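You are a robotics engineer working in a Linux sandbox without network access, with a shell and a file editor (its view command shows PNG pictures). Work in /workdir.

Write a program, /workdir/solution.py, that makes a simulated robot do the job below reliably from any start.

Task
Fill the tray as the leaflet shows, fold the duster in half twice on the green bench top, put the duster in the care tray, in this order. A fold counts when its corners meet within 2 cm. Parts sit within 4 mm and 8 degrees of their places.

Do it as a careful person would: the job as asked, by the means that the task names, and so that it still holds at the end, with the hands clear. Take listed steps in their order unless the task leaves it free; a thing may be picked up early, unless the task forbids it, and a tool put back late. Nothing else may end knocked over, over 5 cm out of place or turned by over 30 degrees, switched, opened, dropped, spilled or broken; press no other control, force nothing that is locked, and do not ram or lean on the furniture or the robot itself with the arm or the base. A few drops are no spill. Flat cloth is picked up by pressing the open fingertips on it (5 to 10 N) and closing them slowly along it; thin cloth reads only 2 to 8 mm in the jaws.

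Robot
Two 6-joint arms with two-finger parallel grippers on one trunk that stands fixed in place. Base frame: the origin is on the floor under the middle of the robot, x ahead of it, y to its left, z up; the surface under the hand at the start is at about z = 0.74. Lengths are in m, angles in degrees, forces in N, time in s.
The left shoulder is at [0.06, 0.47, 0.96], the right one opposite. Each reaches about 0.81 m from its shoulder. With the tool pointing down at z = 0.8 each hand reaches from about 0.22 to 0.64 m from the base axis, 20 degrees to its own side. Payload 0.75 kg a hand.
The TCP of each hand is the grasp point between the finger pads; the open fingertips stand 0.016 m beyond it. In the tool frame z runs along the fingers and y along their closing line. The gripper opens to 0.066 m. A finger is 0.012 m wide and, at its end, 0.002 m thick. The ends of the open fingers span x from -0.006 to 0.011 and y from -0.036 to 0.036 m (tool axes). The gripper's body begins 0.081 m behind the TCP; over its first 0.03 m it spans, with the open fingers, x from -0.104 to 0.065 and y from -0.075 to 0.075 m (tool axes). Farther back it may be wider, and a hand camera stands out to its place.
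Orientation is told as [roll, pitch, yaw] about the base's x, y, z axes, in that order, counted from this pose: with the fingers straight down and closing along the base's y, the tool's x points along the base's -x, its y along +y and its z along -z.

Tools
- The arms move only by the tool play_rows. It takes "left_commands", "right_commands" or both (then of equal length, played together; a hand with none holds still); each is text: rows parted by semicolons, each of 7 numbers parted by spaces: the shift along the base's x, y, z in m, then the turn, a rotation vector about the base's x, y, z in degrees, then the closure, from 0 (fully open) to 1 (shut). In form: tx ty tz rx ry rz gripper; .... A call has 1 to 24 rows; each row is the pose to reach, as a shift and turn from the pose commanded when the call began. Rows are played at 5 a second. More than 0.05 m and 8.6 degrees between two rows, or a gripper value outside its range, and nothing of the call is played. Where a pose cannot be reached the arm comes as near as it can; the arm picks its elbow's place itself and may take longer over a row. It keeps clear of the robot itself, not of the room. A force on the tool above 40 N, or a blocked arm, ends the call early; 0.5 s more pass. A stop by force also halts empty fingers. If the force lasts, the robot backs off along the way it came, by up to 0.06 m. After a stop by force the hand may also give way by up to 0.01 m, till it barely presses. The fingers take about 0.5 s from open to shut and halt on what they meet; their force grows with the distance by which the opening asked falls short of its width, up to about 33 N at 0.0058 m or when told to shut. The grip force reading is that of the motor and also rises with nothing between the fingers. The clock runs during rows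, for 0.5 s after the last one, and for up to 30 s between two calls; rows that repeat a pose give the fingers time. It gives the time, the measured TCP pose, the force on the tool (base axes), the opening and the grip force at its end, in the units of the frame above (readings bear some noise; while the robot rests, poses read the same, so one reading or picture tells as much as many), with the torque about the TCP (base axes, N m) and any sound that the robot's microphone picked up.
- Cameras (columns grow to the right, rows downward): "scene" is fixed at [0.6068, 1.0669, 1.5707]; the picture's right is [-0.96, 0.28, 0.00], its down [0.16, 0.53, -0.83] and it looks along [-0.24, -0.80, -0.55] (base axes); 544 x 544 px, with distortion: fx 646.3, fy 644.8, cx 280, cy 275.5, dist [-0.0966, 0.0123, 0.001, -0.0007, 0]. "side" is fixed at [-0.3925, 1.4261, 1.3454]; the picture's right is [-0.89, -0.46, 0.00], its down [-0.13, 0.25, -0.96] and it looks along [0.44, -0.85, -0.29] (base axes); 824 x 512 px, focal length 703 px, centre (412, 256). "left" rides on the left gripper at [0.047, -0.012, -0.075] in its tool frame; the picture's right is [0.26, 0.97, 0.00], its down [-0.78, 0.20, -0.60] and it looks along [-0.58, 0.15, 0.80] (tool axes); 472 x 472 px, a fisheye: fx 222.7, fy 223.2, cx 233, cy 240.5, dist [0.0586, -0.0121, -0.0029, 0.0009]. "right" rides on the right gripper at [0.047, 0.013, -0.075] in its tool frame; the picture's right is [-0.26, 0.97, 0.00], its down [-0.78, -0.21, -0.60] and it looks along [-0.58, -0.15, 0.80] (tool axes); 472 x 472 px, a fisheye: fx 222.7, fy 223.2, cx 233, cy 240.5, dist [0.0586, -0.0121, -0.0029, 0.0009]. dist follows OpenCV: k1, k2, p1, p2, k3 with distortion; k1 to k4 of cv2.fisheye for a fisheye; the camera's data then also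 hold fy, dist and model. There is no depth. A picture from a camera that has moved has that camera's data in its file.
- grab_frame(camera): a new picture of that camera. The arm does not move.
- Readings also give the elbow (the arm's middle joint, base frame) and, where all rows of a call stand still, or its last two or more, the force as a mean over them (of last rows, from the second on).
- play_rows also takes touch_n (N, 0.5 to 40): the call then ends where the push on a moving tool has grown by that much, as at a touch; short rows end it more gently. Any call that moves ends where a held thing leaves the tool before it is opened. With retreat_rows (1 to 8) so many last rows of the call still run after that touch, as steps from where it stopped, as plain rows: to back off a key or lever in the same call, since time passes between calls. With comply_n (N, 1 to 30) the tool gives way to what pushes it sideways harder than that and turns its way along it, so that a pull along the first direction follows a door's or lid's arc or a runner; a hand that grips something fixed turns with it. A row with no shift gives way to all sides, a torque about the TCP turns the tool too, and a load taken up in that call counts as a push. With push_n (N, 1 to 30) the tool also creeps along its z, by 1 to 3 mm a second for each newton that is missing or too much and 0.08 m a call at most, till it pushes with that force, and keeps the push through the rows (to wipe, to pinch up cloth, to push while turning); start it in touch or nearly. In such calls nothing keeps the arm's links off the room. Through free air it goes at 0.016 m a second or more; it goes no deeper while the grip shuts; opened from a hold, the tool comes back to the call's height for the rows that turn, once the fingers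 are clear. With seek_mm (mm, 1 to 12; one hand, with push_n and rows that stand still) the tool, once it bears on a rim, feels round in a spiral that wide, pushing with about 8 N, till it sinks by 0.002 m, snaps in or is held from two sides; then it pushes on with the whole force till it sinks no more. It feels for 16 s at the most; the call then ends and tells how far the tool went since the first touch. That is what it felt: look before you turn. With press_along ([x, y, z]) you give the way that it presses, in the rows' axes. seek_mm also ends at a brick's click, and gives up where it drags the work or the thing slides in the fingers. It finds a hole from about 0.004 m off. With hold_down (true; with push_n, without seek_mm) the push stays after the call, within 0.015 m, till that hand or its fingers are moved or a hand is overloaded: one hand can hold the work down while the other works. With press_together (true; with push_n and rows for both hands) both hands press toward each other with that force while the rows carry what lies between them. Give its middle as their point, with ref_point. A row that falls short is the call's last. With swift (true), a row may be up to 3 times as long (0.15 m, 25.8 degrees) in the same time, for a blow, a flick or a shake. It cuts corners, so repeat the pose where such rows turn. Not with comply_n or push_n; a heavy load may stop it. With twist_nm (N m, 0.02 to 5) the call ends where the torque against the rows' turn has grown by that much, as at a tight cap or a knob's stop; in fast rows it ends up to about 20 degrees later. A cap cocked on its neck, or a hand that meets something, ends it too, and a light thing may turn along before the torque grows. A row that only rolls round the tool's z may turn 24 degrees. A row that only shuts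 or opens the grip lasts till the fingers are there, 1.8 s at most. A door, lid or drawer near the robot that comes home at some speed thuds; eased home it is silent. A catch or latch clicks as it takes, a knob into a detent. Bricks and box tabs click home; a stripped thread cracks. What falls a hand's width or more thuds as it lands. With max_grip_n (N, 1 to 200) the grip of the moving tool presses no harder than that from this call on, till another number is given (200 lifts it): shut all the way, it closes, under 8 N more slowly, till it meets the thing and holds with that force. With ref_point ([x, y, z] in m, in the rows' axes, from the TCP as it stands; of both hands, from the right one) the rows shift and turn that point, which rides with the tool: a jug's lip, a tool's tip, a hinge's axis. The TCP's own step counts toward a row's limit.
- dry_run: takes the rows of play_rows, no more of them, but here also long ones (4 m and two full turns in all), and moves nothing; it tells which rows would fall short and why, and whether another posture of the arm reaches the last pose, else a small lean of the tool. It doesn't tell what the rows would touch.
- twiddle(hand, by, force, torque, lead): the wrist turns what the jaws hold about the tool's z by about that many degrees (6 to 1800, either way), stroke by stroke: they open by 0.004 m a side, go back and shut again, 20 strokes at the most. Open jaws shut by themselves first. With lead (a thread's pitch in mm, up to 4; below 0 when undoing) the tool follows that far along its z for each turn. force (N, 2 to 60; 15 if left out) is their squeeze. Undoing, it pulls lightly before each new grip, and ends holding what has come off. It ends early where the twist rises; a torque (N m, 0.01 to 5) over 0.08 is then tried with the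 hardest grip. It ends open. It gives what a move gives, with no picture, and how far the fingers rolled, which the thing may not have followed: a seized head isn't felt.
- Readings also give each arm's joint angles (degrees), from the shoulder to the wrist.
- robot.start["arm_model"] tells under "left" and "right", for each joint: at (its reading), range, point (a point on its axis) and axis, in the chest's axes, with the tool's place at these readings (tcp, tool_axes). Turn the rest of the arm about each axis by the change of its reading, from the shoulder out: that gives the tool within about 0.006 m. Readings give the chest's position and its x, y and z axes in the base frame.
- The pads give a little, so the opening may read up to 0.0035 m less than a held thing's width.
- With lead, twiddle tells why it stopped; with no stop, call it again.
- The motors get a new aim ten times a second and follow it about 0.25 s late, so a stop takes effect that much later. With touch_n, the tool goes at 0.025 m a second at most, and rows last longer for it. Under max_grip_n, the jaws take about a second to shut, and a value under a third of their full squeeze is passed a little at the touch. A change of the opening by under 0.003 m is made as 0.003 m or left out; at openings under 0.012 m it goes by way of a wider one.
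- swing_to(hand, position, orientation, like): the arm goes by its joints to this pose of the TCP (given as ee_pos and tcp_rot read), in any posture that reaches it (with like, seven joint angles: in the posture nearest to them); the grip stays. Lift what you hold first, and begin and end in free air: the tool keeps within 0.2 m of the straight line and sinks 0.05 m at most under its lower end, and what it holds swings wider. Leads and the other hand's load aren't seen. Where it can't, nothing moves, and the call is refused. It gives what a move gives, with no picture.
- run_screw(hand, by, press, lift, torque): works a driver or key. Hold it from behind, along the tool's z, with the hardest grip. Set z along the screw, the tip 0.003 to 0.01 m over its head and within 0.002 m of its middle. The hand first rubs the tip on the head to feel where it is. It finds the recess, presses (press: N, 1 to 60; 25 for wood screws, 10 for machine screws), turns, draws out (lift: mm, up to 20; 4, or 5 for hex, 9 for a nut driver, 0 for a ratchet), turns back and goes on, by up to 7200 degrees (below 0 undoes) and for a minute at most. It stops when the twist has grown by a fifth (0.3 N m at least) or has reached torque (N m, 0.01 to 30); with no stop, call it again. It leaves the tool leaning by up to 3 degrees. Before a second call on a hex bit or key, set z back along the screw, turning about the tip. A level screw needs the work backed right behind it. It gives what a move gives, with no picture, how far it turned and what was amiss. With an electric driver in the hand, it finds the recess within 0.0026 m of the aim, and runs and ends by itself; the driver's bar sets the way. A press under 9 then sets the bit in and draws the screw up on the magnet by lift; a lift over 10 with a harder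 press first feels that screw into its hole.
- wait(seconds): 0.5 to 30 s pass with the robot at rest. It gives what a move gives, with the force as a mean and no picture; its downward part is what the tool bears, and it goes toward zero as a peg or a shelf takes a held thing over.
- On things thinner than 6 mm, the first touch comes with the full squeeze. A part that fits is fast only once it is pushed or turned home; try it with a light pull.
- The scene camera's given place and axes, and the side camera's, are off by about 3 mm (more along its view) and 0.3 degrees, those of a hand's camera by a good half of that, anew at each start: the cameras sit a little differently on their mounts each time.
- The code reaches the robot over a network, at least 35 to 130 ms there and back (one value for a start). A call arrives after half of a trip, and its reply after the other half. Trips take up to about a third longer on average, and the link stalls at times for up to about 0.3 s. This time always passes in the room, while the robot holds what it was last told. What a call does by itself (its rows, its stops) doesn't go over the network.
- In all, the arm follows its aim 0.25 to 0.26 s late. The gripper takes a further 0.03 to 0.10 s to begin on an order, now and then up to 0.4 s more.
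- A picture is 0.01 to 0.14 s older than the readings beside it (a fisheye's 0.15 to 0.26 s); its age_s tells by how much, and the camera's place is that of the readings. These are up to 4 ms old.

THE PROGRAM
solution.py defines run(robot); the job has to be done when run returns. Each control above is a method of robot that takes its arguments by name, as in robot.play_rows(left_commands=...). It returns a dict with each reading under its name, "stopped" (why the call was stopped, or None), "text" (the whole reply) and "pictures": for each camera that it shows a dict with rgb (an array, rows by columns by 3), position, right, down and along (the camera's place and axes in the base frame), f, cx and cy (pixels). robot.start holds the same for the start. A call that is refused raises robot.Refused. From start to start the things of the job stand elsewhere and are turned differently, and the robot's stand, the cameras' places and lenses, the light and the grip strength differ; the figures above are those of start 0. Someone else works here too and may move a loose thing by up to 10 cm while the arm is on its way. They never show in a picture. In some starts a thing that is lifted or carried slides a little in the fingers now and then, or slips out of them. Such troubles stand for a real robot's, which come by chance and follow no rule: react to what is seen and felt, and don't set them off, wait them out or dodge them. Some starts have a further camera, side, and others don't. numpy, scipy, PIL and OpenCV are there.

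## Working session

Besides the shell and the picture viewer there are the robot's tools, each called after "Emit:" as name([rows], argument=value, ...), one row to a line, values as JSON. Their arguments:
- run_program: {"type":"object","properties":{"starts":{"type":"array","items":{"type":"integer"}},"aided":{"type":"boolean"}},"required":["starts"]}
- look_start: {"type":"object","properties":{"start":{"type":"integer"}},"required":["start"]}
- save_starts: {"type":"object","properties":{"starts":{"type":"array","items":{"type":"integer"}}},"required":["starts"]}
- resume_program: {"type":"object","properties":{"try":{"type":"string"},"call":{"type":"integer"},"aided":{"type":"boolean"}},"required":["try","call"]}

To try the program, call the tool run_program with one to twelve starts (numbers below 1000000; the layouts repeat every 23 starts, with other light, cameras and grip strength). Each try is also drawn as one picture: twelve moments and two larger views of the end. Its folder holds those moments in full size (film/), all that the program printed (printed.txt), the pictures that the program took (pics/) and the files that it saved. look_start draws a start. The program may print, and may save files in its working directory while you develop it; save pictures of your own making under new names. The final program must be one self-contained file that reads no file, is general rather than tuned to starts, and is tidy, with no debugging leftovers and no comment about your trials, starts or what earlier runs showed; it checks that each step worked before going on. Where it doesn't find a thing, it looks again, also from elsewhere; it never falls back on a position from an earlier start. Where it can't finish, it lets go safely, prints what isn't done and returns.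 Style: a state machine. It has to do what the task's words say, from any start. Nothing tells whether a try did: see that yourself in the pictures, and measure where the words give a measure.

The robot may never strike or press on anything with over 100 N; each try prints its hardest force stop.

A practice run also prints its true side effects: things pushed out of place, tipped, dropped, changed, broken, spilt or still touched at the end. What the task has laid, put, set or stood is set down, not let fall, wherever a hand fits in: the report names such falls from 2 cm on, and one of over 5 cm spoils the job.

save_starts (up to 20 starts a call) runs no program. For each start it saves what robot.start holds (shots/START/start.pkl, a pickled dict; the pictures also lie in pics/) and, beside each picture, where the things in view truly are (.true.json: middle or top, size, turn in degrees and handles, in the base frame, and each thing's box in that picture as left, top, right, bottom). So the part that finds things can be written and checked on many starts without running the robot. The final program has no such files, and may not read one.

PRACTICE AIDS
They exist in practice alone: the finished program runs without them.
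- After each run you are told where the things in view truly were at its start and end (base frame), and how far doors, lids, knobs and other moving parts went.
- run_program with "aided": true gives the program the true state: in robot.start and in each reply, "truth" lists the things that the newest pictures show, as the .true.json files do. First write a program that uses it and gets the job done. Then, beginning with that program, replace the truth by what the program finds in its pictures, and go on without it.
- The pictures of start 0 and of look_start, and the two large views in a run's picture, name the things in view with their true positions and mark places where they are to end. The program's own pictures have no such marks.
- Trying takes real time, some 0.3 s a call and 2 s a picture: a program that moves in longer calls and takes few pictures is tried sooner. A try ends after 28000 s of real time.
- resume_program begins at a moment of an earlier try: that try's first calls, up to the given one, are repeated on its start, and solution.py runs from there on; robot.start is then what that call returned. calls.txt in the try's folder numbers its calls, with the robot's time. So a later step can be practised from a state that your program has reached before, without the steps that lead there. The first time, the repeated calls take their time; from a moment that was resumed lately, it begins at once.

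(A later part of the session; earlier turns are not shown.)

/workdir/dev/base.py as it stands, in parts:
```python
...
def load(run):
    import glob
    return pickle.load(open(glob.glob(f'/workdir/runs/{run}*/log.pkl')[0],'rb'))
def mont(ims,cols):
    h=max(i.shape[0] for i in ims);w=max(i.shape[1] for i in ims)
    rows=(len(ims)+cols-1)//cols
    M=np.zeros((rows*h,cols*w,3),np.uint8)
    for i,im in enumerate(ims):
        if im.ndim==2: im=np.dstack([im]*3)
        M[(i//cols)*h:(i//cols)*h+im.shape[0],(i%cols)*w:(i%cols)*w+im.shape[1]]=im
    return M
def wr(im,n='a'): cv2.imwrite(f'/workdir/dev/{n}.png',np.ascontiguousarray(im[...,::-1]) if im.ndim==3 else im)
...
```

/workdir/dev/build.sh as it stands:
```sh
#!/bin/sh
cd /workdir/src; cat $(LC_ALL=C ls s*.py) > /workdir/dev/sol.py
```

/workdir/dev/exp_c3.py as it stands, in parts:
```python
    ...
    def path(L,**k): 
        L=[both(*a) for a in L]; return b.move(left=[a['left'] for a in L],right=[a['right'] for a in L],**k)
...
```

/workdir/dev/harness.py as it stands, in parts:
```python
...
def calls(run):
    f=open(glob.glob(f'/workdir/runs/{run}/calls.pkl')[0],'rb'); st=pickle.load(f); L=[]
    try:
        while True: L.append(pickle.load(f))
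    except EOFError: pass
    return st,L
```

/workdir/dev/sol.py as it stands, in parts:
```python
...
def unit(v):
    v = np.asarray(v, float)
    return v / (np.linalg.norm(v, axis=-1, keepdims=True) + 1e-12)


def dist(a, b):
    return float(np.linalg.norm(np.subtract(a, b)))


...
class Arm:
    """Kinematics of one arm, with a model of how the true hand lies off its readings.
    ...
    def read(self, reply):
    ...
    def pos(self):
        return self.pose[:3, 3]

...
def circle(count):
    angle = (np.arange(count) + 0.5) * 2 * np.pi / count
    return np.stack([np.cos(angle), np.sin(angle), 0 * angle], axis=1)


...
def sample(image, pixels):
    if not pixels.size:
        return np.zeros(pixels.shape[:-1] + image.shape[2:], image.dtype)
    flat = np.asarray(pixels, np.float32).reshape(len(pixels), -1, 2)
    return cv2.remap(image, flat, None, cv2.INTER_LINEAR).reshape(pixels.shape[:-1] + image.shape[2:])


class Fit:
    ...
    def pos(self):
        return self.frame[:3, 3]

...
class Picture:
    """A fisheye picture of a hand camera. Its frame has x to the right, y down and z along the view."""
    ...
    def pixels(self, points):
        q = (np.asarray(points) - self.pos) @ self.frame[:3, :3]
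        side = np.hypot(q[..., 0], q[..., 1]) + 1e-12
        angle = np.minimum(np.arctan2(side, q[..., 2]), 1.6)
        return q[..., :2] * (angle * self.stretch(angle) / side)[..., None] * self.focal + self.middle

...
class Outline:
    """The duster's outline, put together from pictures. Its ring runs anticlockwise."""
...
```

```bash
cd /workdir/dev; cat t41.py data.py replay.py; cat harness.py | head -70
```

```text
import sys,glob,re,numpy as np,os
def C(l):
    m=re.findall(r'\((-?\d+) (-?\d+) (-?\d+)\)',l); return np.array(m,float) if len(m)==4 else None
for d in sorted(glob.glob('/workdir/runs/0*'),key=lambda d:(int(d.split('start')[1]),d)):
    if not os.path.exists(d+'/log.txt'): continue
    out=[]; last=None
    for l in open(d+'/log.txt'):
        if 'TRUE' in l and C(l) is not None:
            c=C(l); D=np.linalg.norm(c[:,None]-c,axis=2); s=[D[i,(i+1)%4] for i in range(4)]
            if min(s)>268 and min(D[0,2],D[1,3])>340 and c[:,2].max()<750 and (last is None or np.abs(c-last).max()>4): out.append('%+.0f(%s|%.0f,%.0f)'%((D[0,2]-D[1,3])/1.414,','.join('%.0f'%(x-294) for x in s),D[0,2]-416,D[1,3]-416)); last=c
    if out: print(d[14:].replace('_start','s'),*out[:4])
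from sol import *
from harness import *
import base
NAME={'wax tin':TIN,'oil bottle':BOTTLE,'cork sanding block':CORK,'filler stick':STICK}
def pictures(run,theta=True,shift=False):
    st,L=base.load(run) if run.startswith('004') else calls(run)
    arms={h:Arm(h,st) for h in('left','right')}
    for h,a in arms.items():
        s=Picture(st['pictures'][h],a).camera_shift()
        if shift and s is not None: a.camera_shift=s
    if theta:
        th=pickle.load(open('/workdir/dev/theta.pkl','rb'))
        for h,a in arms.items(): a.errors=th.get((tuple(st['left_ee_pos']),h),a.errors)
    for i,(n,k,r) in enumerate(L):
        if 'left_ee_pos' in r:
            for a in arms.values(): a.read(r)
        if n=='grab_frame' and k['camera'] in arms:
            p=Picture(r['pictures'][k['camera']],arms[k['camera']]); p.truth=r.get('truth'); p.i=i; yield p
def true_parts(p):
    return [(NAME[t['name']],pose(np.array(t['centre'])-UP*NAME[t['name']].height/2)) for t in p.truth if t['name'] in NAME and t['tilt']<2]
def true_tray(p):
    for t in p.truth:
        if t['name']=='care tray' and 'centre' in t and t['tilt']<1 and t['centre'][2]<0.757: return pose(at(t['centre']),turn(UP*(t['yaw']+90)))
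def draw(p,fits,k=2,gamma=0.8):
    im=cv2.resize(np.uint8(255*(p.rgb/255)**gamma),None,fx=k,fy=k,interpolation=cv2.INTER_CUBIC)
    for f in fits:
        e=f.shape.edges(apply(inverse(f.frame),p.pos)).moved(f.frame); e=e.only(p.sees(e.points))
        if not len(e.points): continue
        t,n,ok=p.match(e,2,p.open); u=p.pixels(e.points); ok&=abs(((t-u)*n).sum(1))<1
        for x,o in zip(u,ok): cv2.circle(im,tuple(np.int32((x*k+(k-1)/2)*8)),5+k,(255,0,0) if o else (0,0,255),-1,cv2.LINE_AA,3)
    return im
def crop(p,f,S=300):
    c=apply(f.frame,UP*f.shape.height/2); u=p.pixels(c); h=int(max(f.shape.radius,f.shape.height/2)*1.35/dist(c,p.pos)*230); k=max(2,int(S/2/h))
    im=np.pad(draw(p,[f],k),((h*k,h*k),(h*k,h*k),(0,0))); x,y=np.clip(np.int32(u*k),0,471*k); im=cv2.resize(im[y:y+2*h*k,x:x+2*h*k],(S,S),interpolation=cv2.INTER_AREA)
    cv2.putText(im,f'{p.i} {f.share:.2f} {f.found}',(2,14),0,0.5,(255,0,255),2); return im
import json
def start_pics(n):
    st=pickle.load(open(f'/workdir/shots/{n}/start.pkl','rb'))
    for h in('left','right'):
        a=Arm(h,st); s=Picture(st['pictures'][h],a).camera_shift()
        if s is not None: a.camera_shift=s
        p=Picture(st['pictures'][h],a); p.i=n; p.truth=json.load(open(f'/workdir/shots/{n}/pics/000_{h}.true.json'))['things']; yield p
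"""feeds a recorded run's pictures to a Site, with the load / filled state the run had"""
from data import *
import copy
class Stop(Exception): pass
class Replay:
    class Refused(Exception): pass
    def __init__(s,run): s.start,s.L=calls(run); s.n=0
    def __getattr__(s,name):
        def f(**kw):
            if s.n>=len(s.L) or s.L[s.n][0]!=name: raise Stop
            s.n+=1; return s.L[s.n-1][2]
        return f
def looks(run):
    """(picture, info) for each look of a replay"""
    r=Replay(run); job=Job(r); out=[]; site=job.site; f=site.look
    def look(arm,**k):
        p,seen=f(arm,**k); p.i=r.n; p.run=run; p.truth=r.L[r.n-1][2].get('truth'); p.maps={}
        p.load=site.load and site.load.arm is arm and (site.load.part.name,site.load.frame.copy()); p.filled=site.filled
        p.tray=site.tray and site.tray.frame.copy(); p.tray_seen=site.tray_seen; p.parts=[(m.shape.name,m.frame.copy()) for m in site.parts]; p.seen=[(m.shape.name,m.frame.copy()) for m in seen]
        q=copy.copy(p); q.arm=copy.copy(arm); q.rgb=np.uint8(q.rgb); q.tones=None; out.append(q)
        return p,seen
    site.look=look
    try: job.run()
    except Stop: pass
    return out
def wake(q):
    p=copy.copy(q); p.arm=copy.copy(q.arm); p.rgb=np.float32(q.rgb); p.tones=p.colour_tones(); p.maps={}; p.open=p.clear.copy(); return p
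BY={p.name:p for p in PARTS}
if __name__=='__main__':
    import sys
    for run in sys.argv[1:]:
        o=looks(run); pickle.dump(o,open(f'/tmp/{run}.pkl','wb')); print(run,len(o))
import pickle, numpy as np, time, glob
class Rec:
    """wraps the robot, records all calls"""
    def __init__(s,robot):
        s._r=robot; s.start=robot.start; s.Refused=robot.Refused; s.truth=robot.start.get('truth'); s.f=open('calls.pkl','wb'); s.n=0; s.clock=robot.start.get('clock',0)
        pickle.dump(robot.start,s.f); s.hook=None
    def __getattr__(s,name):
        def f(**kw):
            r=getattr(s._r,name)(**kw); s.n+=1; s.last=r; s.clock=r.get('clock',s.clock)
            if r.get('truth') is not None: s.truth=r['truth']
            pickle.dump((name,kw,r),s.f); s.f.flush()
            if s.hook: s.hook(name,kw,r)
            return r
        return f
    def thing(s,n): return [t for t in s.truth if t['name']==n]
def calls(run):
    f=open(glob.glob(f'/workdir/runs/{run}/calls.pkl')[0],'rb'); st=pickle.load(f); L=[]
    try:
        while True: L.append(pickle.load(f))
    except EOFError: pass
    return st,L
```

```bash
cd /workdir/dev; cat > t42.py <<'E'
"""flat states: shear seen against true, from each picture and both"""
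from data import *
import os,sys
def flats(runs):
  for d in sorted(sum((glob.glob('/workdir/runs/%s_*'%r) for r in runs),[])):
    run=d[14:]
    if not os.path.exists(d+'/cal.pkl'): continue
    st,L=calls(run); arms={h:Arm(h,st) for h in('left','right')}
    for h,(e,c) in pickle.load(open(d+'/cal.pkl','rb')).items(): arms[h].errors,arms[h].camera_shift=e,c
    prev=None
    for i,(n,k,r) in enumerate(L):
        if 'left_ee_pos' in r:
            for a in arms.values(): a.read(r)
        if n=='grab_frame' and k['camera'] in arms:
            t=[t for t in r['truth'] if t['name']=='duster']
            if not t: prev=None; continue
            c=np.array(t[0]['own_corners']); D=np.linalg.norm(c[:,None]-c,axis=2)
            if min(D[j,(j+1)%4] for j in range(4))<0.23 or t[0]['top_z']>0.8: continue
            p=Picture(r['pictures'][k['camera']],arms[k['camera']]); p.i=i+1; p.run=run
            if k['camera']=='right' and prev is not None and prev.i==i: yield prev,p,c
            prev=p
        else: prev=None
def real(o):
    out=[]
    for c in o.corners:
        u=unit(c-o.middle)[:2]; out.append(o.ring[(o.ring@u).argmax()])
    return np.array(out)
def sh(c): return (dist(c[0],c[2])-dist(c[1],c[3]))/1.414*1e3
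if __name__=='__main__':
  for a,b,c in flats(sys.argv[1:]):
    o=Outline([a,b])
    if not o.found or o.stray>0.05: continue
    idx=[np.linalg.norm(c[:,:2]-q[:2],axis=1).argmin() for q in o.corners]; t=c[idx]
    s=[Outline([p]) for p in(a,b)]
    print(a.run,a.i,'h%.0f'%(1e3*a.pos[2]-740),'true %+.0f quad %+.0f tips %+.0f | L %+.0f%s R %+.0f%s'%(sh(t[:,:2]),sh(o.corners),sh(real(o)),sh(real(s[0])),'?'*bool(len(s[0].unseen)),sh(real(s[1])),'?'*bool(len(s[1].unseen))),'err',((real(o)-t[:,:2])*1e3).round().astype(int).ravel(),'z',(t[:,2]*1e3-741).round().astype(int),'stray %.0f'%(o.stray*1e3))
E
./build.sh; python3 t42.py 067 068 065 066 064 063 062 061 060
```

```text
067_start0 444 h342 true -4 quad -12 tips -5 | L +94 R +89 err [-13  19   2   0   9  -4   3  -3] z [ 4  0  5 11] stray 19
067_start0 469 h344 true -3 quad -21 tips +101 | L +99 R -17 err [ 136 -203    3   -2    3   -3    2   -3] z [ 5  0  0 12] stray 17
067_start0 497 h343 true +103 quad +32 tips +100 | L -192 R +105 err [ 3 -4  5 -4  8 -4  3 -3] z [8 8 7 3] stray 23
067_start0 685 h342 true +13 quad +14 tips +10 | L +6? R +20? err [ 3 -2  2 -3  1 -3  0 -3] z [0 1 0 6] stray 6
067_start1 806 h340 true -21 quad -1 tips -7 | L -6? R +21? err [  3 -29   6   1  11  -5   4   0] z [0 0 9 9] stray 22
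067_start3 685 h346 true -0 quad +39 tips -1 | L +6 R +4 err [ 4 -3  7 -1  4 -2  4 -1] z [0 7 2 0] stray 17
067_start3 711 h347 true +12 quad +10 tips +4 | L -1 R -15 err [-12  -3   8  -1   3  -3 -11  14] z [ 3  8  0 11] stray 13
067_start8 702 h351 true +6 quad +0 tips -1 | L -10? R -2? err [-6 -2  7 -5 -4 -6 -3 -2] z [1 0 1 5] stray 6
067_start8 764 h350 true -4 quad -1 tips +1 | L -6? R +2? err [-6 -2 -7 -5 -6  7 -4 -3] z [0 0 0 1] stray 7
067_start8 986 h353 true +3 quad -3 tips -4 | L +3? R +6? err [-25  -2   6 -29  -2  -7  -1  -2] z [17  0  4  2] stray 18
067_start8 1028 h350 true +24 quad +5 tips +13 | L +3? R +9? err [-6 -3 -6 -8 -3 -5 -9 12] z [ 0  7  0 18] stray 14
067_start8 1086 h347 true -23 quad -9 tips -14 | L -6? R -6? err [-24  -2  -8  -7  -3  -6  -4  -4] z [18  0  3  1] stray 15
067_start8 1163 h349 true -22 quad -11 tips -13 | L -5? R -10? err [-24  -3  -8  -7  -4  -7  -3  -2] z [18  0  2  1] stray 16
067_start9 732 h344 true +6 quad +1 tips +7 | L -0? R +8 err [ 5 -1  4 -3 10 -4  6 -3] z [3 0 0 0] stray 20
067_start9 863 h345 true +93 quad +34 tips +94 | L -8 R +102 err [-2 -8  0 -7 14 -6  6 -3] z [ 0  0 21  5] stray 20
068_start12 144 h341 true -22 quad -14 tips -20 | L -23? R -0? err [ 3  0  6  6 -3 10 -4 -2] z [ 0 12  0  5] stray 17
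068_start12 169 h347 true -14 quad -14 tips -14 | L -17? R +6? err [ 5  3  3  8 -4 10 -1  0] z [0 7 0 1] stray 6
068_start13 107 h348 true +7 quad +7 tips +6 | L +7? R +16? err [ 4 -3  1 -6  3 -2  3 -2] z [0 0 0 0] stray 5
068_start13 313 h348 true -43 quad -16 tips -32 | L -30? R +11? err [-20  -1   5  -3   6  -1   3  -1] z [14  2  5  0] stray 16
068_start13 316 h346 true -43 quad -15 tips -31 | L -33? R -29 err [-19  -1   5  -3   7  -2   4  -3] z [14  2  5  0] stray 16
068_start13 327 h339 true -37 quad -16 tips -28 | L -30? R +3? err [-12  -4   5  -3   7  -3   4  -2] z [12  2  5  0] stray 12
068_start14 146 h342 true +4 quad +10 tips +9 | L -11? R +45? err [ 4 -2  1 -2 12 -2  4  0] z [ 0  0 21  0] stray 10
068_start14 149 h217 true +4 quad +0 tips +9 | L +6? R +40? err [ 4 -1 -1 -3 17 -8  5  0] z [ 0  0 21  0] stray 49
068_start15 168 h341 true -20 quad -2 tips -1 | L -3? R +24? err [ 1  0 -1  2 23 13 -1  0] z [0 0 0 0] stray 8
068_start15 241 h348 true +1 quad +8 tips -1 | L +0? R +35? err [ 1  0 -2  3 -7  5 -2  1] z [0 0 0 0] stray 8
068_start16 131 h345 true +13 quad +13 tips +12 | L -5? R +18? err [ 8  1  4  0  6 -1  6  1] z [0 0 1 0] stray 7
068_start16 305 h345 true +54 quad +37 tips +54 | L +30? R +52? err [7 2 3 0 6 0 7 3] z [0 0 0 2] stray 21
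068_start16 332 h346 true +25 quad +6 tips +21 | L -6? R +26? err [ 7  2 14  5  8 -2  5  0] z [ 0 23  0  3] stray 28
068_start17 226 h348 true -6 quad -8 tips -5 | L -18? R -2? err [5 0 5 2 3 3 4 1] z [0 5 2 0] stray 5
068_start18 140 h343 true -34 quad -26 tips -38 | L -44? R -38? err [20 -8  6  1  4  1  2 -2] z [-31   0   1   0] stray 16
068_start18 143 h336 true -34 quad -23 tips -33 | L -24? R -32? err [ 18 -17  10   7   3   1   3   0] z [-31   0   1   0] stray 13
068_start18 173 h346 true -7 quad -7 tips -5 | L -7? R +7? err [ 7  0  3  3  3  1  4 -2] z [0 0 0 0] stray 5
068_start19 138 h342 true +1 quad +3 tips +2 | L +2? R +7? err [ 2 -9 -1 -4  0 -4 -2 -4] z [0 4 5 0] stray 8
068_start20 152 h343 true +39 quad +27 tips +21 | L +4? R +43? err [  1   1  25 -16   3   0   3   0] z [0 0 0 0] stray 9
068_start20 180 h339 true +53 quad +13 tips +27 | L -8? R +40? err [  2   0  22 -38   1   2   3  -1] z [0 0 0 0] stray 25
068_start20 210 h340 true +38 quad +27 tips +21 | L +9? R +52? err [  1   2  25 -14   2   2   2  -1] z [0 0 0 0] stray 9
068_start20 231 h341 true +38 quad +18 tips +22 | L -15? R +29? err [  1   1  27 -11   1   3   3   0] z [0 0 0 0] stray 10
068_start20 244 h341 true +35 quad +13 tips +18 | L -15? R +29? err [  0   2  29 -13   1   3   3   0] z [0 0 0 0] stray 12
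068_start20 266 h342 true +30 quad +19 tips +15 | L +3? R +45? err [ 2  0 27 -8  0  3  2 -1] z [0 0 0 0] stray 7
068_start20 291 h339 true +27 quad +16 tips +18 | L -23? R +34? err [ 0  1 16 -5  2  2  3  0] z [0 0 0 0] stray 7
068_start21 167 h347 true +44 quad +20 tips +24 | L -15? R +24? err [ -2   2  24 -10  -6   5  -4  -1] z [0 0 0 0] stray 11
068_start21 170 h347 true +44 quad +19 tips +25 | L +36? R +22? err [ -2   2  23 -12  -7   5  -1  -1] z [0 0 0 0] stray 13
068_start21 182 h329 true +43 quad +18 tips +23 | L -19? R +27? err [-2  2 24 -8 -5  4 -5  0] z [0 0 0 0] stray 12
068_start21 229 h349 true +24 quad +14 tips +15 | L -22? R +14? err [-1  1 10 -2 -5  3 -4  0] z [0 0 0 0] stray 6
068_start21 232 h345 true +24 quad +13 tips +15 | L +24? R +13? err [-3  1 12 -2 -8  4 -1  0] z [0 0 0 0] stray 6
068_start21 235 h219 true +24 quad +6 tips +16 | L +3? R +20? err [-3  1 11  2 -7  3 -4  1] z [0 0 0 0] stray 49
068_start7 190 h347 true +12 quad +9 tips +12 | L -5? R +21? err [8 4 6 0 6 3 9 1] z [0 1 3 0] stray 7
```

```bash
cd /workdir/dev; cat > t43.py <<'E'
"""top views of flat states with true corners: t43.py run:call ..."""
from t42 import *
from base import mont,wr
def top(pics,mid,half=0.19,S=500):
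    g=np.stack(np.meshgrid(np.linspace(half,-half,S)+mid[1],np.linspace(half,-half,S)+mid[0]),-1)[...,::-1]; g=np.dstack([g,np.full((S,S),0.742)])
    sums=0; W=1e-9
    for p in pics:
        px=p.pixels(g); w=sample(p.open,px)*(0.3/np.linalg.norm(g-p.pos,axis=2))**16; sums=sums+w[...,None]*sample(p.rgb,px); W=W+w
    im=np.uint8(sums/W[...,None]); f=lambda q:(int((half-(q[1]-mid[1]))/2/half*S),int((half-(q[0]-mid[0]))/2/half*S)); return im,f
if __name__=='__main__':
  ims=[]
  for a in sys.argv[1:]:
    run,n=a.split(':'); r,s=run.split('s'); st,L=calls(f'{r}_start{s}'); arms={h:Arm(h,st) for h in('left','right')}
    for h,(e,c) in pickle.load(open(f'/workdir/runs/{r}_start{s}/cal.pkl','rb')).items(): arms[h].errors,arms[h].camera_shift=e,c
    pics=[]
    for i,(name,k,rep) in enumerate(L[:int(n)+1]):
        if 'left_ee_pos' in rep:
            for x in arms.values(): x.read(rep)
        if i+1>=int(n): pics.append(Picture(rep['pictures'][k['camera']],arms[k['camera']])); c=np.array([t for t in rep['truth'] if t['name']=='duster'][0]['own_corners'])
    im,f=top(pics,c.mean(0)); im=np.uint8(np.clip((im.astype(float)-100)*1.7,0,255))
    for j,q in enumerate(c): cv2.circle(im,f(q),3,(255,0,0),1); cv2.putText(im,str(j),f(q),0,0.5,(0,0,255),1)
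    cv2.putText(im,a,(3,14),0,0.5,(255,0,255),2); ims.append(im)
  wr(mont(ims,3))
E
python3 t43.py 068s20:266 068s21:232 068s15:168 068s7:190 068s12:169 068s19:138 067s8:764 067s8:1086 068s13:107
```

```text
(no output)
```

View /workdir/dev/a.png

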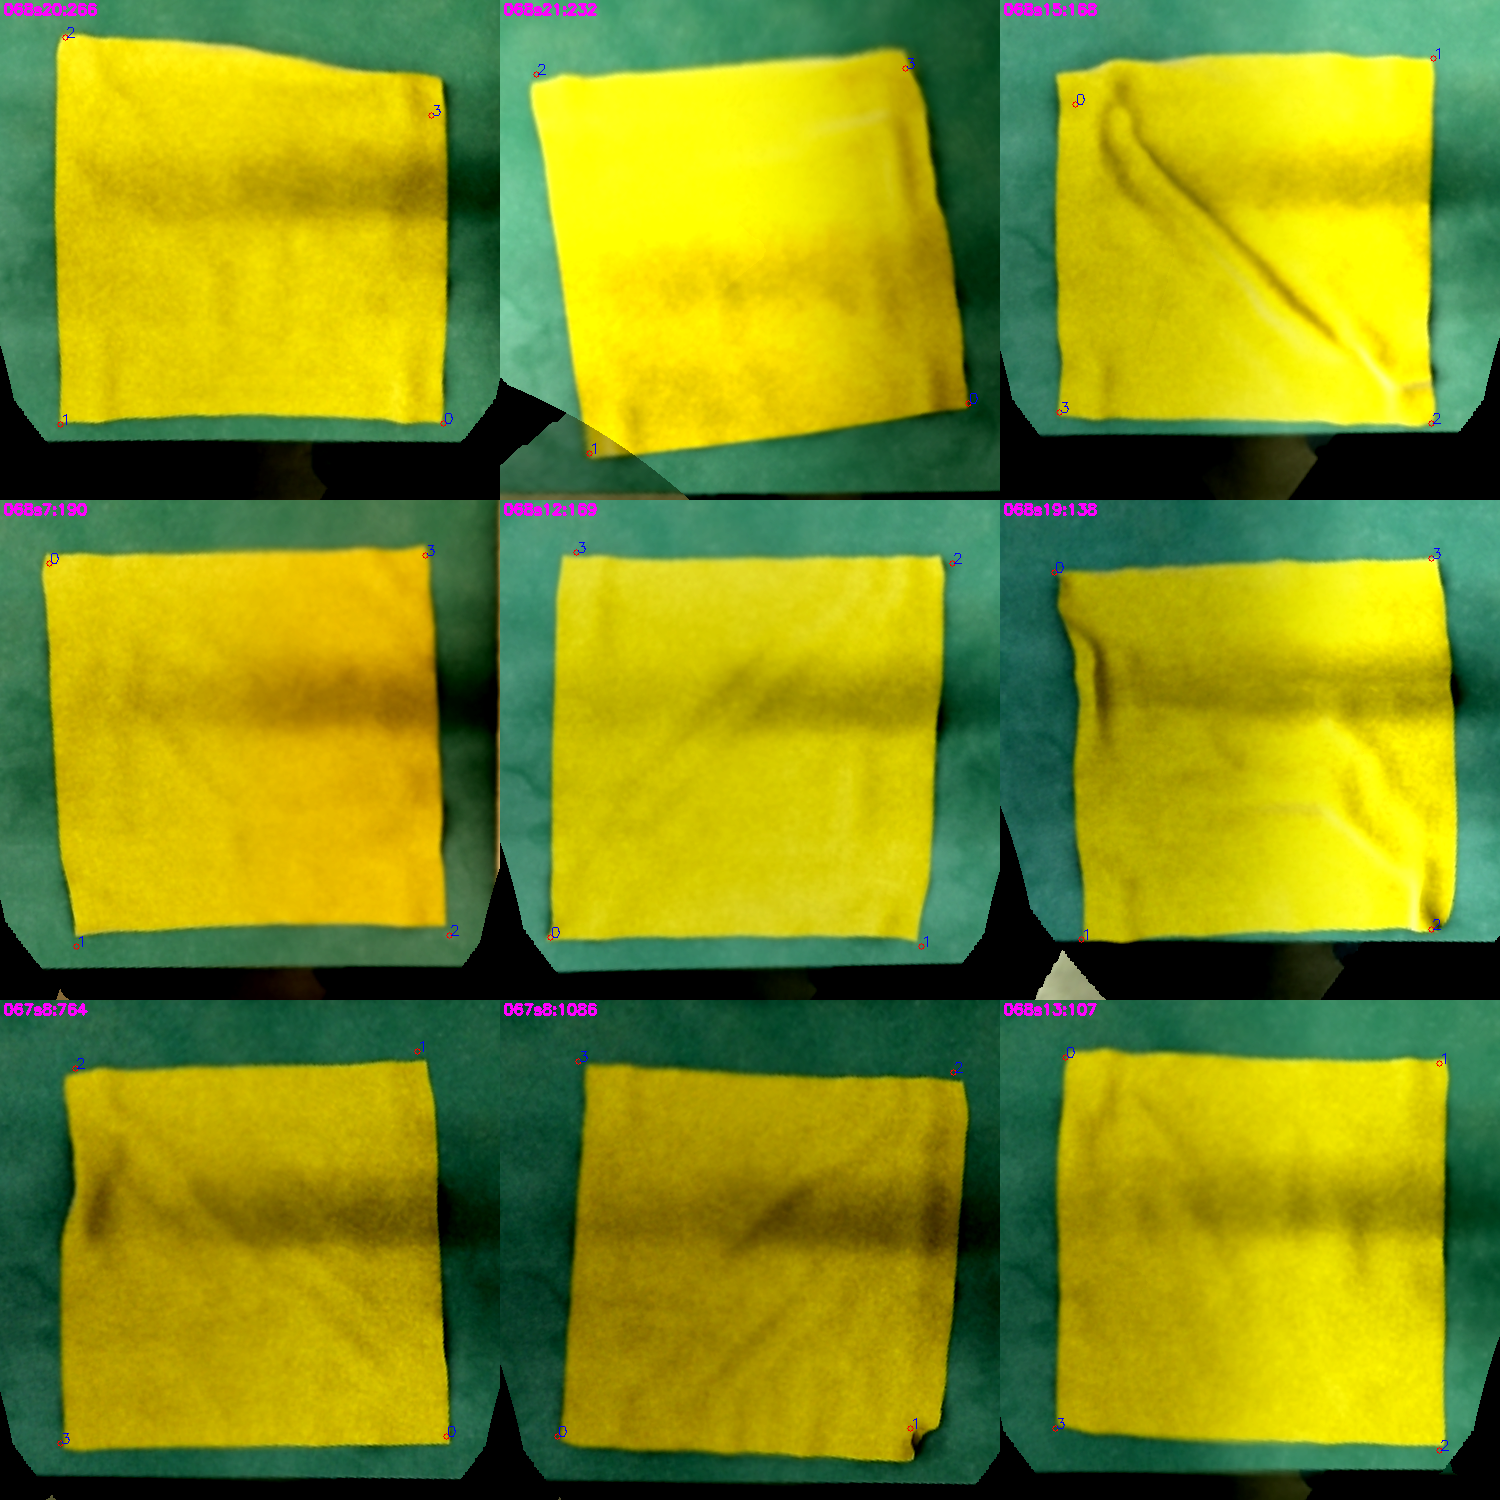

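```bash
cd /workdir; for s in 16 20; do grep -A8 ' FOLD$' runs/068_start$s/log.txt | cut -c1-230; done; cd dev; python3 - <<'E'
from data import *
for run in('068_start16','068_start20'):
    st,L=calls(run)
    for i,(n,k,r) in enumerate(L):
        if any('out of reach' in q for q in r): print(run,i+1,[(q,str(v)[:200]) for q,v in r.items() if 'out of reach' in q],r['left_ee_pos'],r['left_joint angles'],r['right_ee_pos'],r['right_joint angles'])
print(st['arm_model']['left']['range'],st['arm_model']['right']['range'])
E
```

```text
132 240 FOLD
135 242    press [424. 137.]-83/15 [ 442. -124.]-265/15
137 246    come_down [ 0.2748  1.0978  0.2388 -0.3833 -0.0366 -0.2407]
138 249    come_down [ 0.6348  0.812   0.4831 -0.037  -0.0433  0.2605]
148 272   TRUE pinched ('(541 162 741) (547 -132 741) (338 -160 741) (298 130 742)', 0.78, 0.77)
148 272    pinch left 2.2 [420. 139. 755.] right 2.4 [ 438. -126.  750.] GAPS 
151 276   TRUE hanging ('(373 139 773) (378 -148 792) (348 -163 804) (358 129 794)', 0.11, 0.925)
151 276    stretch span 264 of 264 pull 4.4 widths 2.2 2.4 GAPS 21:36 30:28
153 281   TRUE waited ('(372 140 774) (374 -148 792) (347 -163 805) (354 129 794)', 0.11, 0.925)
292 557 FOLD
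295 559    press [451. 130.]-81/15 [ 475. -141.]-261/15
299 568    come_down [-0.4383  0.1777  0.2828 -0.1645 -0.0236 -0.0035]
301 573    come_down [-0.9162 -0.5007 -0.3788  0.0072  0.0688 -0.2084]
309 585   TRUE pinched ('(359 -166 741) (334 128 741) (571 149 741) (579 -140 741)', 0.78, 0.771)
309 585    pinch left 2.4 [443. 128. 755.] right 1.9 [ 467. -138.  750.] GAPS 
312 589   TRUE hanging ('(384 -149 795) (375 136 789) (383 135 773) (376 -150 808)', 0.1, 0.932)
312 589    stretch span 266 of 264 pull 9.8 widths 2.4 1.9 GAPS 21:18 30:15
314 594   TRUE waited ('(374 -150 794) (369 136 788) (376 134 772) (368 -150 808)', 0.1, 0.932)
068_start16 157 [('right hand out of reach, approached as far as the arm can', 'row 2 (row 2: joint 2 at its end (1 is at the shoulder); short by 0.006 m and 0.0 degrees)')] [0.461, 0.1357, 0.7587] [29.2, 70.1, 0.0, 37.3, 28.9, 97.2, -58.7] [0.4574, -0.1337, 0.7555] [30.3, 70.5, 0.0, 36.4, 26.9, 97.7, -60.1]
068_start20 318 [('left hand out of reach, approached as far as the arm can', 'row 3 (row 3: joint 2 at its end (1 is at the shoulder); short by 0.013 m and 0.0 degrees)'), ('right hand out of reach, approached as far as the arm can', 'row 3 (row 3: joint 2 at its end (1 is at the shoulder); short by 0.013 m and 0.0 degrees)')] [0.4607, 0.1315, 0.7572] [29.6, 69.7, 0.0, 38.0, 28.9, 95.8, -60.9] [0.4714, -0.1312, 0.7668] [28.0, 69.5, 0.0, 37.3, 32.2, 95.4, -60.3]
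[[-175.0, 175.0], [-104.0, 70.0], [0.0, 0.0], [2.0, 178.0], [-175.0, 175.0], [-105.0, 126.0], [-175.0, 175.0]] [[-175.0, 175.0], [-104.0, 70.0], [0.0, 0.0], [2.0, 178.0], [-175.0, 175.0], [-105.0, 126.0], [-175.0, 175.0]]
```

```bash
cd /workdir; grep -E "TRUE (hanging|look|pinched)|choose_pair|SMOOTH" runs/068_start20/log.txt | cut -c1-130 | sed -n 14,45p; echo; grep -E "TRUE (hanging|look|pinched)|choose_pair|SMOOTH" runs/068_start21/log.txt | cut -c1-130 | sed -n 4,26p
```

```text
170 322   TRUE pinched ('(302 -154 741) (289 133 741) (562 129 741) (517 -108 740)', 0.85, 0.76)
172 326   TRUE hanging ('(384 -168 872) (342 100 827) (384 119 1064) (364 -99 1062)', 0.19, 1.092)
181 343   TRUE look ('(340 -167 741) (304 116 741) (595 157 741) (564 -98 741)', 0.94, 0.754)
181 343    choose_pair most 213 back
199 373   TRUE pinched ('(327 -138 741) (300 87 741) (585 155 741) (559 -99 741)', 0.9, 0.768)
201 378   TRUE hanging ('(478 -101 1051) (472 107 1054) (506 148 823) (467 -113 846)', 0.18, 1.087)
211 396   TRUE look ('(288 -134 741) (293 155 741) (588 151 741) (520 -124 741)', 0.93, 0.755)
211 396    choose_pair most 213 forth
221 424   TRUE pinched ('(293 -137 741) (297 151 741) (583 121 740) (516 -106 741)', 0.88, 0.756)
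223 428   TRUE hanging ('(396 -150 869) (340 101 826) (387 113 1063) (362 -109 1059)', 0.19, 1.09)
232 445   TRUE look ('(329 -173 741) (303 115 741) (594 143 741) (562 -134 741)', 0.95, 0.754)
232 445 SMOOTH
245 468   TRUE look ('(335 -176 741) (303 115 741) (594 143 741) (568 -130 741)', 0.95, 0.754)
245 468    choose_pair most 213 back
255 487   TRUE pinched ('(319 -140 741) (295 86 741) (582 146 741) (553 -123 741)', 0.89, 0.769)
257 490   TRUE hanging ('(479 -108 1048) (471 105 1052) (511 142 823) (488 -126 847)', 0.18, 1.084)
267 508   TRUE look ('(294 -139 741) (293 152 741) (587 148 741) (528 -130 741)', 0.93, 0.757)
267 508    choose_pair most 213 forth
281 535   TRUE pinched ('(305 -144 741) (299 146 741) (578 124 741) (522 -108 740)', 0.86, 0.762)
283 540   TRUE hanging ('(400 -142 878) (339 100 829) (379 119 1064) (368 -127 1051)', 0.2, 1.087)
292 557   TRUE look ('(344 -169 741) (303 118 741) (595 160 741) (592 -123 741)', 0.95, 0.755)
309 585   TRUE pinched ('(359 -166 741) (334 128 741) (571 149 741) (579 -140 741)', 0.78, 0.771)
312 589   TRUE hanging ('(384 -149 795) (375 136 789) (383 135 773) (376 -150 808)', 0.1, 0.932)
324 609   TRUE look ('(345 -158 741) (341 131 743) (320 126 742) (352 -162 741)', 0.5, 0.754)
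324 609    choose_pair most 213 forth
338 636   TRUE pinched ('(353 -159 741) (344 135 741) (320 126 742) (366 -165 741)', 0.45, 0.77)
340 640   TRUE hanging ('(360 -145 998) (359 130 991) (340 112 922) (359 -150 993)', 0.2, 1.085)

88 155    choose_pair most 320 forth
98 174   TRUE pinched ('(424 45 741) (375 -9 753) (381 195 741) (371 -37 745)', 0.26, 0.774)
105 185   TRUE hanging ('(282 -154 893) (263 61 812) (308 122 1031) (310 -106 1004)', 0.21, 1.075)
114 202   TRUE look ('(369 -202 741) (277 75 741) (550 148 741) (505 -81 741)', 0.86, 0.754)
114 202    choose_pair most 213 back
130 227   TRUE pinched ('(345 -172 741) (278 52 741) (546 145 741) (505 -79 741)', 0.82, 0.767)
132 231   TRUE hanging ('(430 -119 1049) (420 103 1042) (465 139 819) (446 -128 827)', 0.19, 1.078)
143 250   TRUE look ('(241 -145 741) (244 147 741) (525 153 741) (467 -124 741)', 0.92, 0.755)
143 250    choose_pair most 213 forth
157 285   TRUE pinched ('(238 -145 741) (243 147 741) (517 129 740) (449 -111 741)', 0.85, 0.761)
159 290   TRUE hanging ('(317 -175 869) (280 103 831) (337 110 1065) (308 -125 1051)', 0.2, 1.091)
171 309   TRUE look ('(290 -182 741) (248 107 741) (536 152 741) (516 -123 741)', 0.95, 0.752)
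171 309 SMOOTH
183 330   TRUE look ('(292 -184 741) (248 107 741) (536 152 741) (519 -122 741)', 0.95, 0.752)
183 330    choose_pair most 213 back
193 352   TRUE pinched ('(276 -152 746) (245 84 741) (529 149 741) (507 -123 741)', 0.89, 0.772)
195 357   TRUE hanging ('(426 -113 1042) (418 101 1042) (464 138 804) (451 -135 824)', 0.18, 1.072)
206 376   TRUE look ('(244 -146 741) (242 146 741) (532 147 741) (472 -129 741)', 0.93, 0.755)
206 376    choose_pair most 213 forth
219 398   TRUE pinched ('(249 -155 741) (238 138 741) (522 124 740) (466 -107 741)', 0.87, 0.762)
221 402   TRUE hanging ('(312 -142 875) (262 104 829) (338 105 1061) (334 -131 1049)', 0.26, 1.089)
233 421   TRUE look ('(293 -179 741) (255 109 741) (543 149 741) (548 -131 741)', 0.96, 0.754)
251 446   TRUE pinched ('(331 -179 741) (283 110 741) (520 151 741) (524 -133 741)', 0.78, 0.773)
```

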